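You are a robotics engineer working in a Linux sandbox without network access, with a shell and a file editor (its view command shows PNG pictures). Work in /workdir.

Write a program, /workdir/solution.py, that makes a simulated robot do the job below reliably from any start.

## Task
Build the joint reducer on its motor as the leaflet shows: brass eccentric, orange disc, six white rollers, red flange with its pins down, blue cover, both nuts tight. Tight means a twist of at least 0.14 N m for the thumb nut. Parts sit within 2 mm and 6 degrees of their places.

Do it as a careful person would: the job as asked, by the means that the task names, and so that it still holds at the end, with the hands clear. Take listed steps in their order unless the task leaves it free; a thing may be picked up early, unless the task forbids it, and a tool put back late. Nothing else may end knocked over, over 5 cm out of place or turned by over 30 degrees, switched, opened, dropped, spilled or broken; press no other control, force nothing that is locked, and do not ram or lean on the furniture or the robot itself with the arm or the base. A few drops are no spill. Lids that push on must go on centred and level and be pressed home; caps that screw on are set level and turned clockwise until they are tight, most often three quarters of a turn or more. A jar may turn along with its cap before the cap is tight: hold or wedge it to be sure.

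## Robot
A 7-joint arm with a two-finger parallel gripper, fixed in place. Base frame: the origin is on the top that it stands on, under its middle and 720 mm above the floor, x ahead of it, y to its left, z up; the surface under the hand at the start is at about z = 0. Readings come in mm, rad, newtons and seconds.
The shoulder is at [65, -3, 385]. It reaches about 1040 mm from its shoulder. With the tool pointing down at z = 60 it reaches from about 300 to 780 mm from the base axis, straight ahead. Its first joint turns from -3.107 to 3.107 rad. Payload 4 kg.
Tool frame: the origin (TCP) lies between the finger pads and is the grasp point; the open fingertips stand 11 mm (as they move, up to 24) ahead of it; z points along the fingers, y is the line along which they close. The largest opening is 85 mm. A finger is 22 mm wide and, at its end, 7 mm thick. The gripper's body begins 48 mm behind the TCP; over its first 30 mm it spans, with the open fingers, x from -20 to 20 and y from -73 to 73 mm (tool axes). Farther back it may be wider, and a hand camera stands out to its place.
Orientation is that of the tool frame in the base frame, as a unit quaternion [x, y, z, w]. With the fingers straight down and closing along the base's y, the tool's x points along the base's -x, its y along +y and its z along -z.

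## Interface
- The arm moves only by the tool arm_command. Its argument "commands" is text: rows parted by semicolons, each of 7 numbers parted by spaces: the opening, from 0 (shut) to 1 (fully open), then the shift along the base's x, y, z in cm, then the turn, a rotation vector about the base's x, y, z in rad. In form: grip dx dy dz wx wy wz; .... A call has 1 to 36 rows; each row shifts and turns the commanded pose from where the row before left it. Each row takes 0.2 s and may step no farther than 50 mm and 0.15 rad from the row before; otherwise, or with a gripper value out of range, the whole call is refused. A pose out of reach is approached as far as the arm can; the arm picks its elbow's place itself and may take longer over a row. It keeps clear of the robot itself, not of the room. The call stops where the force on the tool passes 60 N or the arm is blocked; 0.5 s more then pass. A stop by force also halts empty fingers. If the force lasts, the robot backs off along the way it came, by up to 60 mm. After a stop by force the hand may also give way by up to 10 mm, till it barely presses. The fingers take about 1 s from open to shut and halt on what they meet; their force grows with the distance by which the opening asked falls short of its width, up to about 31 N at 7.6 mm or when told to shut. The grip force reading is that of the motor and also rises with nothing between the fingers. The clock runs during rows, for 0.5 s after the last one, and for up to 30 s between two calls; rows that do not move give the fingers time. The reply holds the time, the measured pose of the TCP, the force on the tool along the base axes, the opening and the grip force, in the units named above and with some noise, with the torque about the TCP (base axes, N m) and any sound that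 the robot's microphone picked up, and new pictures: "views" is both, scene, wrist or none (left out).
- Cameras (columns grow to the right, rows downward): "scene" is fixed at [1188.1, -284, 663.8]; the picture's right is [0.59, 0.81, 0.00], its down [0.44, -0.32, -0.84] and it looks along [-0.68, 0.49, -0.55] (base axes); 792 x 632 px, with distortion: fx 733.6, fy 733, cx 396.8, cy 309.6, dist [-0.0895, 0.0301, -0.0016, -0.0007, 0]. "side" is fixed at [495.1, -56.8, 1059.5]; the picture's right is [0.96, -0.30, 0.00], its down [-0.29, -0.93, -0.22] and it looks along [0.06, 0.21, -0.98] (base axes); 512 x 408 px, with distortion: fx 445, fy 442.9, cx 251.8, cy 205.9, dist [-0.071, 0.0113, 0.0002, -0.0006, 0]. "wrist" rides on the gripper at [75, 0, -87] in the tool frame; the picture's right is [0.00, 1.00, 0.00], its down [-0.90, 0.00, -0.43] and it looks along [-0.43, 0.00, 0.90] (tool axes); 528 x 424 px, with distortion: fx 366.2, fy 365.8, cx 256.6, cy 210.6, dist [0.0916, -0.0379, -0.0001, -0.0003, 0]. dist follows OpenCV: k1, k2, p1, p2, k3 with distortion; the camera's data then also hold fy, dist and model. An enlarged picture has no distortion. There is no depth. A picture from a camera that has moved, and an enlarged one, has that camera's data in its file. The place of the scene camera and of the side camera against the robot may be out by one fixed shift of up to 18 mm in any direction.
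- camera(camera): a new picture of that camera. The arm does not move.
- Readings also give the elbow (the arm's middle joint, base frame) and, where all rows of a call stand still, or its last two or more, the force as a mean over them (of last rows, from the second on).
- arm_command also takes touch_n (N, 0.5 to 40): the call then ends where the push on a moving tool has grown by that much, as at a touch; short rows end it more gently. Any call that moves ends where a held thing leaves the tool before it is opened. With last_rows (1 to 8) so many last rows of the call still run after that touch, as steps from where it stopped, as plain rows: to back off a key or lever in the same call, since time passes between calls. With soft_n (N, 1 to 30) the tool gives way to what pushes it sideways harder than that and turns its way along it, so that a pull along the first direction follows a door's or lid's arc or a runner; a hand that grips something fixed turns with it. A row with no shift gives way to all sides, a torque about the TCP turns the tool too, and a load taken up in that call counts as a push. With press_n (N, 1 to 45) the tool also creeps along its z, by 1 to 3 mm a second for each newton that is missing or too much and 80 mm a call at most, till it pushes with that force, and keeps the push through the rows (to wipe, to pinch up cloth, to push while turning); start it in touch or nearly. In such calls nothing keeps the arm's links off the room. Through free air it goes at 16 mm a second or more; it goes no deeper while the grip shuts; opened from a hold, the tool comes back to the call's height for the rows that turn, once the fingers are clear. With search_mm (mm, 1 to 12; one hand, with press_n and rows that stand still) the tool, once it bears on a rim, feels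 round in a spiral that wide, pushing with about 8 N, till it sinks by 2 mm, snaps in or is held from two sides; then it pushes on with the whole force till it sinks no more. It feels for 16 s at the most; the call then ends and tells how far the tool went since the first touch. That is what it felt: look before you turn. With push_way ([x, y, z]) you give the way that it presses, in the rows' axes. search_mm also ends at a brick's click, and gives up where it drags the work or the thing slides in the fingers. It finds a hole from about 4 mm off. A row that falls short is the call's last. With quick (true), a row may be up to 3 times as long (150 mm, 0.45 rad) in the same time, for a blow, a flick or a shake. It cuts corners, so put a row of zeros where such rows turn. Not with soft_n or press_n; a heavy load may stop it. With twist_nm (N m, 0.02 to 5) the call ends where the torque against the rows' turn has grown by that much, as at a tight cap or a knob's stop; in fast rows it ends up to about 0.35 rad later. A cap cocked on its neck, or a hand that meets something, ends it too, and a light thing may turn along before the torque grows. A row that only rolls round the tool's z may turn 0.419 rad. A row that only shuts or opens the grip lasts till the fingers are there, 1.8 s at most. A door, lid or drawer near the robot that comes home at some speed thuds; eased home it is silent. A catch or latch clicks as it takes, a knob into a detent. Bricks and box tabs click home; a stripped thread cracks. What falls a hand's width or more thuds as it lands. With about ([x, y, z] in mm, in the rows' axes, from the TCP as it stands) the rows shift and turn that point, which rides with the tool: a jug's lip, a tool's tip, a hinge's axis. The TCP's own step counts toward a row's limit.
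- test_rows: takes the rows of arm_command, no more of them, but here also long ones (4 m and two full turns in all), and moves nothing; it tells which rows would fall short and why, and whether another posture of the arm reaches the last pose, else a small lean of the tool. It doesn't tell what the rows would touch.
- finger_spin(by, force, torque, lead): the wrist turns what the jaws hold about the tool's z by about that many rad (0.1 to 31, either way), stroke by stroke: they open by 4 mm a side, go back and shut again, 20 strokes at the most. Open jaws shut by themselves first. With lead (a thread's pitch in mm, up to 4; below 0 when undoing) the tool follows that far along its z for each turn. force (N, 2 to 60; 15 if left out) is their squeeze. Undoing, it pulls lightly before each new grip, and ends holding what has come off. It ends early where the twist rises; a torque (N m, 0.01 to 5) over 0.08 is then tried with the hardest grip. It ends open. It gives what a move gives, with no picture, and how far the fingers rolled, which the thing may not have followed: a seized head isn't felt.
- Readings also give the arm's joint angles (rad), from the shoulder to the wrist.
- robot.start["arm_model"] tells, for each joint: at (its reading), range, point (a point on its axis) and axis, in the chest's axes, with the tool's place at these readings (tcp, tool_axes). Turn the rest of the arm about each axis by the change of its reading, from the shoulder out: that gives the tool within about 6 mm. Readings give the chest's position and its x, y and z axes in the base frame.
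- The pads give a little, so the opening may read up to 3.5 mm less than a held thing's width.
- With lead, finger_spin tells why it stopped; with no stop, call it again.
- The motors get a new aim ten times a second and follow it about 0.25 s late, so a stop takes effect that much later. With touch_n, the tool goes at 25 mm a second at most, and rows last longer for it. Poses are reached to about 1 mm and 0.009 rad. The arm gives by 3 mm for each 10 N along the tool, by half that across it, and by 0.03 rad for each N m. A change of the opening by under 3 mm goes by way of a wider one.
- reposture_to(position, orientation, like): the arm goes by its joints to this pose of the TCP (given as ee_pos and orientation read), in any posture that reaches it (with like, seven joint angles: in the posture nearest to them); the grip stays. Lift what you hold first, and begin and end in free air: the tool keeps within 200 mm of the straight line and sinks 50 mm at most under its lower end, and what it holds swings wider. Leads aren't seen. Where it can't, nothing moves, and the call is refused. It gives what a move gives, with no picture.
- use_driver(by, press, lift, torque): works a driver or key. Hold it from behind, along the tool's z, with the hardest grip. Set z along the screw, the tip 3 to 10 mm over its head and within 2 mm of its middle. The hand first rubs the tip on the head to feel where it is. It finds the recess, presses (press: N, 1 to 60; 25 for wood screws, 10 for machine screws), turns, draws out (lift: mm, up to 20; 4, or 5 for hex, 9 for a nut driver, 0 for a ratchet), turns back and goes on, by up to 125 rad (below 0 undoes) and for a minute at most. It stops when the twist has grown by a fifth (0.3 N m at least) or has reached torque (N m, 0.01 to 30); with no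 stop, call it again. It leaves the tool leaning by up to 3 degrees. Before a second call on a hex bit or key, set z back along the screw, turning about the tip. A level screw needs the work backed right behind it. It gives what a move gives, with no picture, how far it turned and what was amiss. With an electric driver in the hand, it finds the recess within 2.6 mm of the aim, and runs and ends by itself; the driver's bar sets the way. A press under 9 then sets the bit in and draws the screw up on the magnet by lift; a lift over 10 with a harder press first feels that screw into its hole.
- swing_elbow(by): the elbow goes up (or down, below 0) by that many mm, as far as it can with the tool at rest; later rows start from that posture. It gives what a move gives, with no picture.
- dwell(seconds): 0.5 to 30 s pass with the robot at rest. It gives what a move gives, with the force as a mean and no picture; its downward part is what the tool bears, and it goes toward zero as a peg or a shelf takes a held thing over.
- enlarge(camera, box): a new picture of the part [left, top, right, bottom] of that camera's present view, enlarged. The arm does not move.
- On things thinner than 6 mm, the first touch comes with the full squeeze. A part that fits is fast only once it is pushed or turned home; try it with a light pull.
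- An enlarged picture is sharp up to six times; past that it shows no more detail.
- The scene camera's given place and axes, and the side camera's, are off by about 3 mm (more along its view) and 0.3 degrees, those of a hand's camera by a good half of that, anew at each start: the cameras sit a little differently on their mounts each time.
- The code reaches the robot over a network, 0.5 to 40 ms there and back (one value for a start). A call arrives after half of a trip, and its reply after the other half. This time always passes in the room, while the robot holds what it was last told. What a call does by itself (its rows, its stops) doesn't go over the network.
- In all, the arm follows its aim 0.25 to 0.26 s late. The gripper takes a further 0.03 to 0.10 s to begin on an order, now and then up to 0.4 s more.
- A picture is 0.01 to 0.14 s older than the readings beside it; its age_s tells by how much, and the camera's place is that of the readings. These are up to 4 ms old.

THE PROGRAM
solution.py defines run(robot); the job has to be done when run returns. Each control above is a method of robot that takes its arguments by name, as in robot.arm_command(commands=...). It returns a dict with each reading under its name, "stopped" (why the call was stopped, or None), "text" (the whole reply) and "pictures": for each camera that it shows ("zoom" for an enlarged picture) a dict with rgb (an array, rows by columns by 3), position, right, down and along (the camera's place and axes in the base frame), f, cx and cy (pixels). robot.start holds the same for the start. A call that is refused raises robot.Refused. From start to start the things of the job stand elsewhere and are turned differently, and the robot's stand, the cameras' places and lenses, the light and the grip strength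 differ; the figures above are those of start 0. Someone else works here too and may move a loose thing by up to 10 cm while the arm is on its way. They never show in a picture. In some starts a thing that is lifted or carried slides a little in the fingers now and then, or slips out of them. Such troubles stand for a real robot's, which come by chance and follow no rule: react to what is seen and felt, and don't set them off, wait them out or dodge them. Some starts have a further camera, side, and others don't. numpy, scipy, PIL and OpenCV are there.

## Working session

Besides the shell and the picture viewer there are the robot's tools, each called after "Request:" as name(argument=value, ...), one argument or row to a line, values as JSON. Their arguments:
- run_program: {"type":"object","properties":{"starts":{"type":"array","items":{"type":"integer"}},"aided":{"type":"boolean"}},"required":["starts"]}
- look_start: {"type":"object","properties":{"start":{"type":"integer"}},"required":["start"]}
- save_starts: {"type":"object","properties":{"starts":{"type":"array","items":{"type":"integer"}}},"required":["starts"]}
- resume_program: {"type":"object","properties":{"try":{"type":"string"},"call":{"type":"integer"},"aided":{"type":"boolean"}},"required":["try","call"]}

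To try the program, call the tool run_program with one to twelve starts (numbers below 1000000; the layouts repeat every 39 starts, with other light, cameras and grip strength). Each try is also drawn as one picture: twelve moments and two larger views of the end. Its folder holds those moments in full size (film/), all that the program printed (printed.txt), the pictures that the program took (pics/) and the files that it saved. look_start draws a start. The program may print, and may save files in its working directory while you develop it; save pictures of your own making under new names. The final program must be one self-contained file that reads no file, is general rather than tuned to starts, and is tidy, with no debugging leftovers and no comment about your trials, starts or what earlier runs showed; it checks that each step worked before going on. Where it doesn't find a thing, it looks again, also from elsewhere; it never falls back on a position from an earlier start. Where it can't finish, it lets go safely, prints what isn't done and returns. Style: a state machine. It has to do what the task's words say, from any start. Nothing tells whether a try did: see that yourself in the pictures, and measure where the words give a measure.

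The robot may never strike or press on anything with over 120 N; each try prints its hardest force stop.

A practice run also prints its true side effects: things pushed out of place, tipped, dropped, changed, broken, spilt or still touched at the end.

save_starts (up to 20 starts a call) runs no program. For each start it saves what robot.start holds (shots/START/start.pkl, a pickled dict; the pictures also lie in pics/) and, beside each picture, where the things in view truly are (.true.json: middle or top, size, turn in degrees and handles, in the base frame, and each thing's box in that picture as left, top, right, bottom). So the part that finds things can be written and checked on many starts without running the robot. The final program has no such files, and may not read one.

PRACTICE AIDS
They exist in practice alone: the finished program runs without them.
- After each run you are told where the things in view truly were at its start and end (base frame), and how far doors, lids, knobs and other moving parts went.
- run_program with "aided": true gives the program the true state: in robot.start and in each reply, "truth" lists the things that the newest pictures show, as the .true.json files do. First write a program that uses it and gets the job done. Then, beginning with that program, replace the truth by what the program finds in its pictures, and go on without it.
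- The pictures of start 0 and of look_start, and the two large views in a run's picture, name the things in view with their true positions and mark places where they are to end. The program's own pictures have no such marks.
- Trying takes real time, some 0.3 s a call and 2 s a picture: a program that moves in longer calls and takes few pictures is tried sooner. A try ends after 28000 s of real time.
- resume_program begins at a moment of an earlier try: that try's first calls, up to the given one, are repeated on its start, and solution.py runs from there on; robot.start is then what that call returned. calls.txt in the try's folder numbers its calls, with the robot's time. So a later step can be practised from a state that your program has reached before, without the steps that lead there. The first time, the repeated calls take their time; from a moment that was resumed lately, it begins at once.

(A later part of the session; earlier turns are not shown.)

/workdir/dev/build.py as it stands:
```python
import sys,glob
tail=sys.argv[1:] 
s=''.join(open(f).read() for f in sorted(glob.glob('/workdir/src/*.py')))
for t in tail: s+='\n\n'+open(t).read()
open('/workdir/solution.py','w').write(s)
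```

View /workdir/runs/035_start402/film.png

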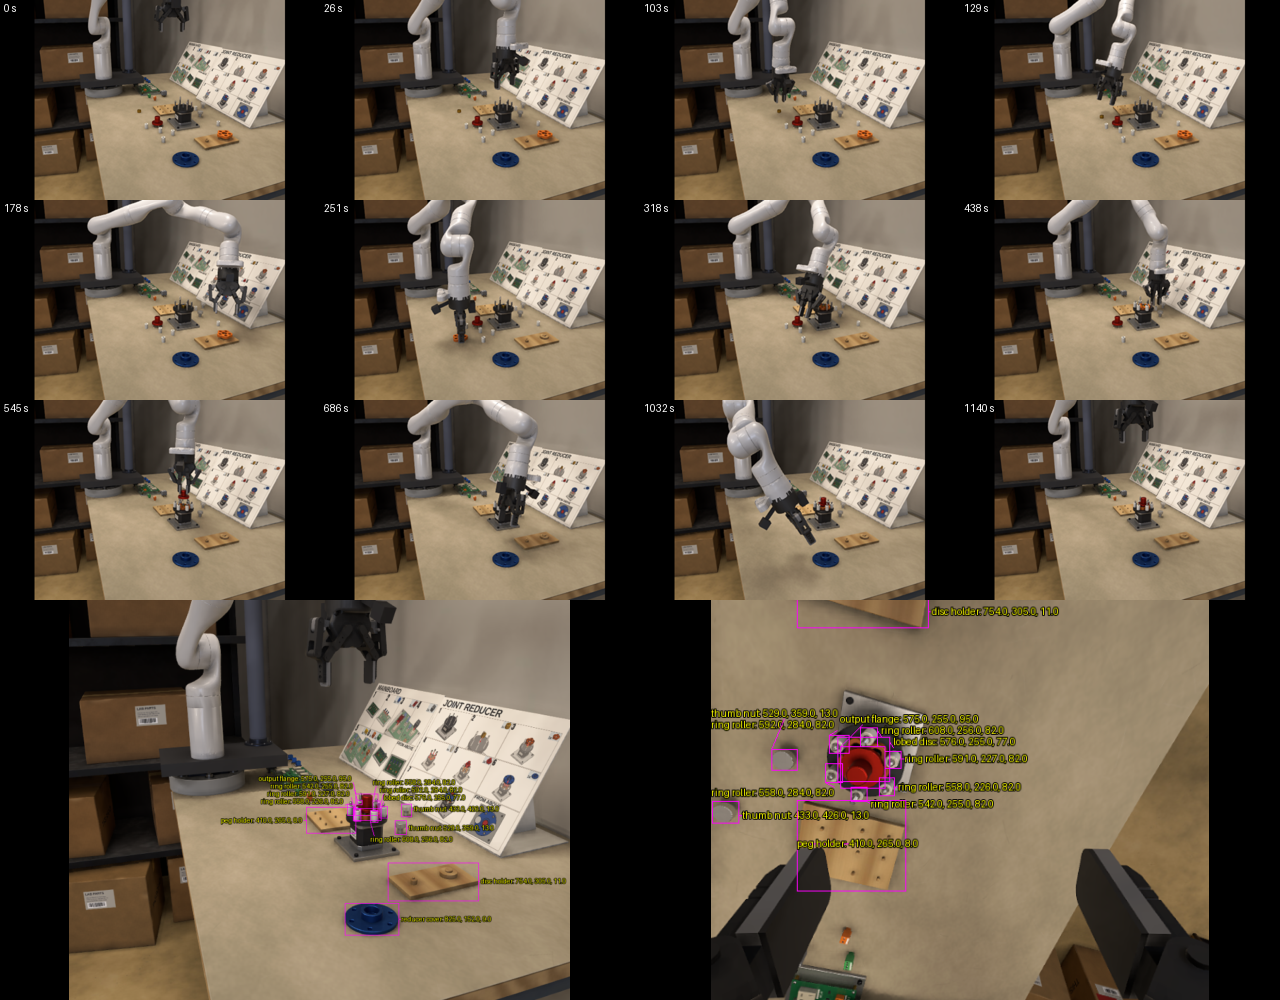

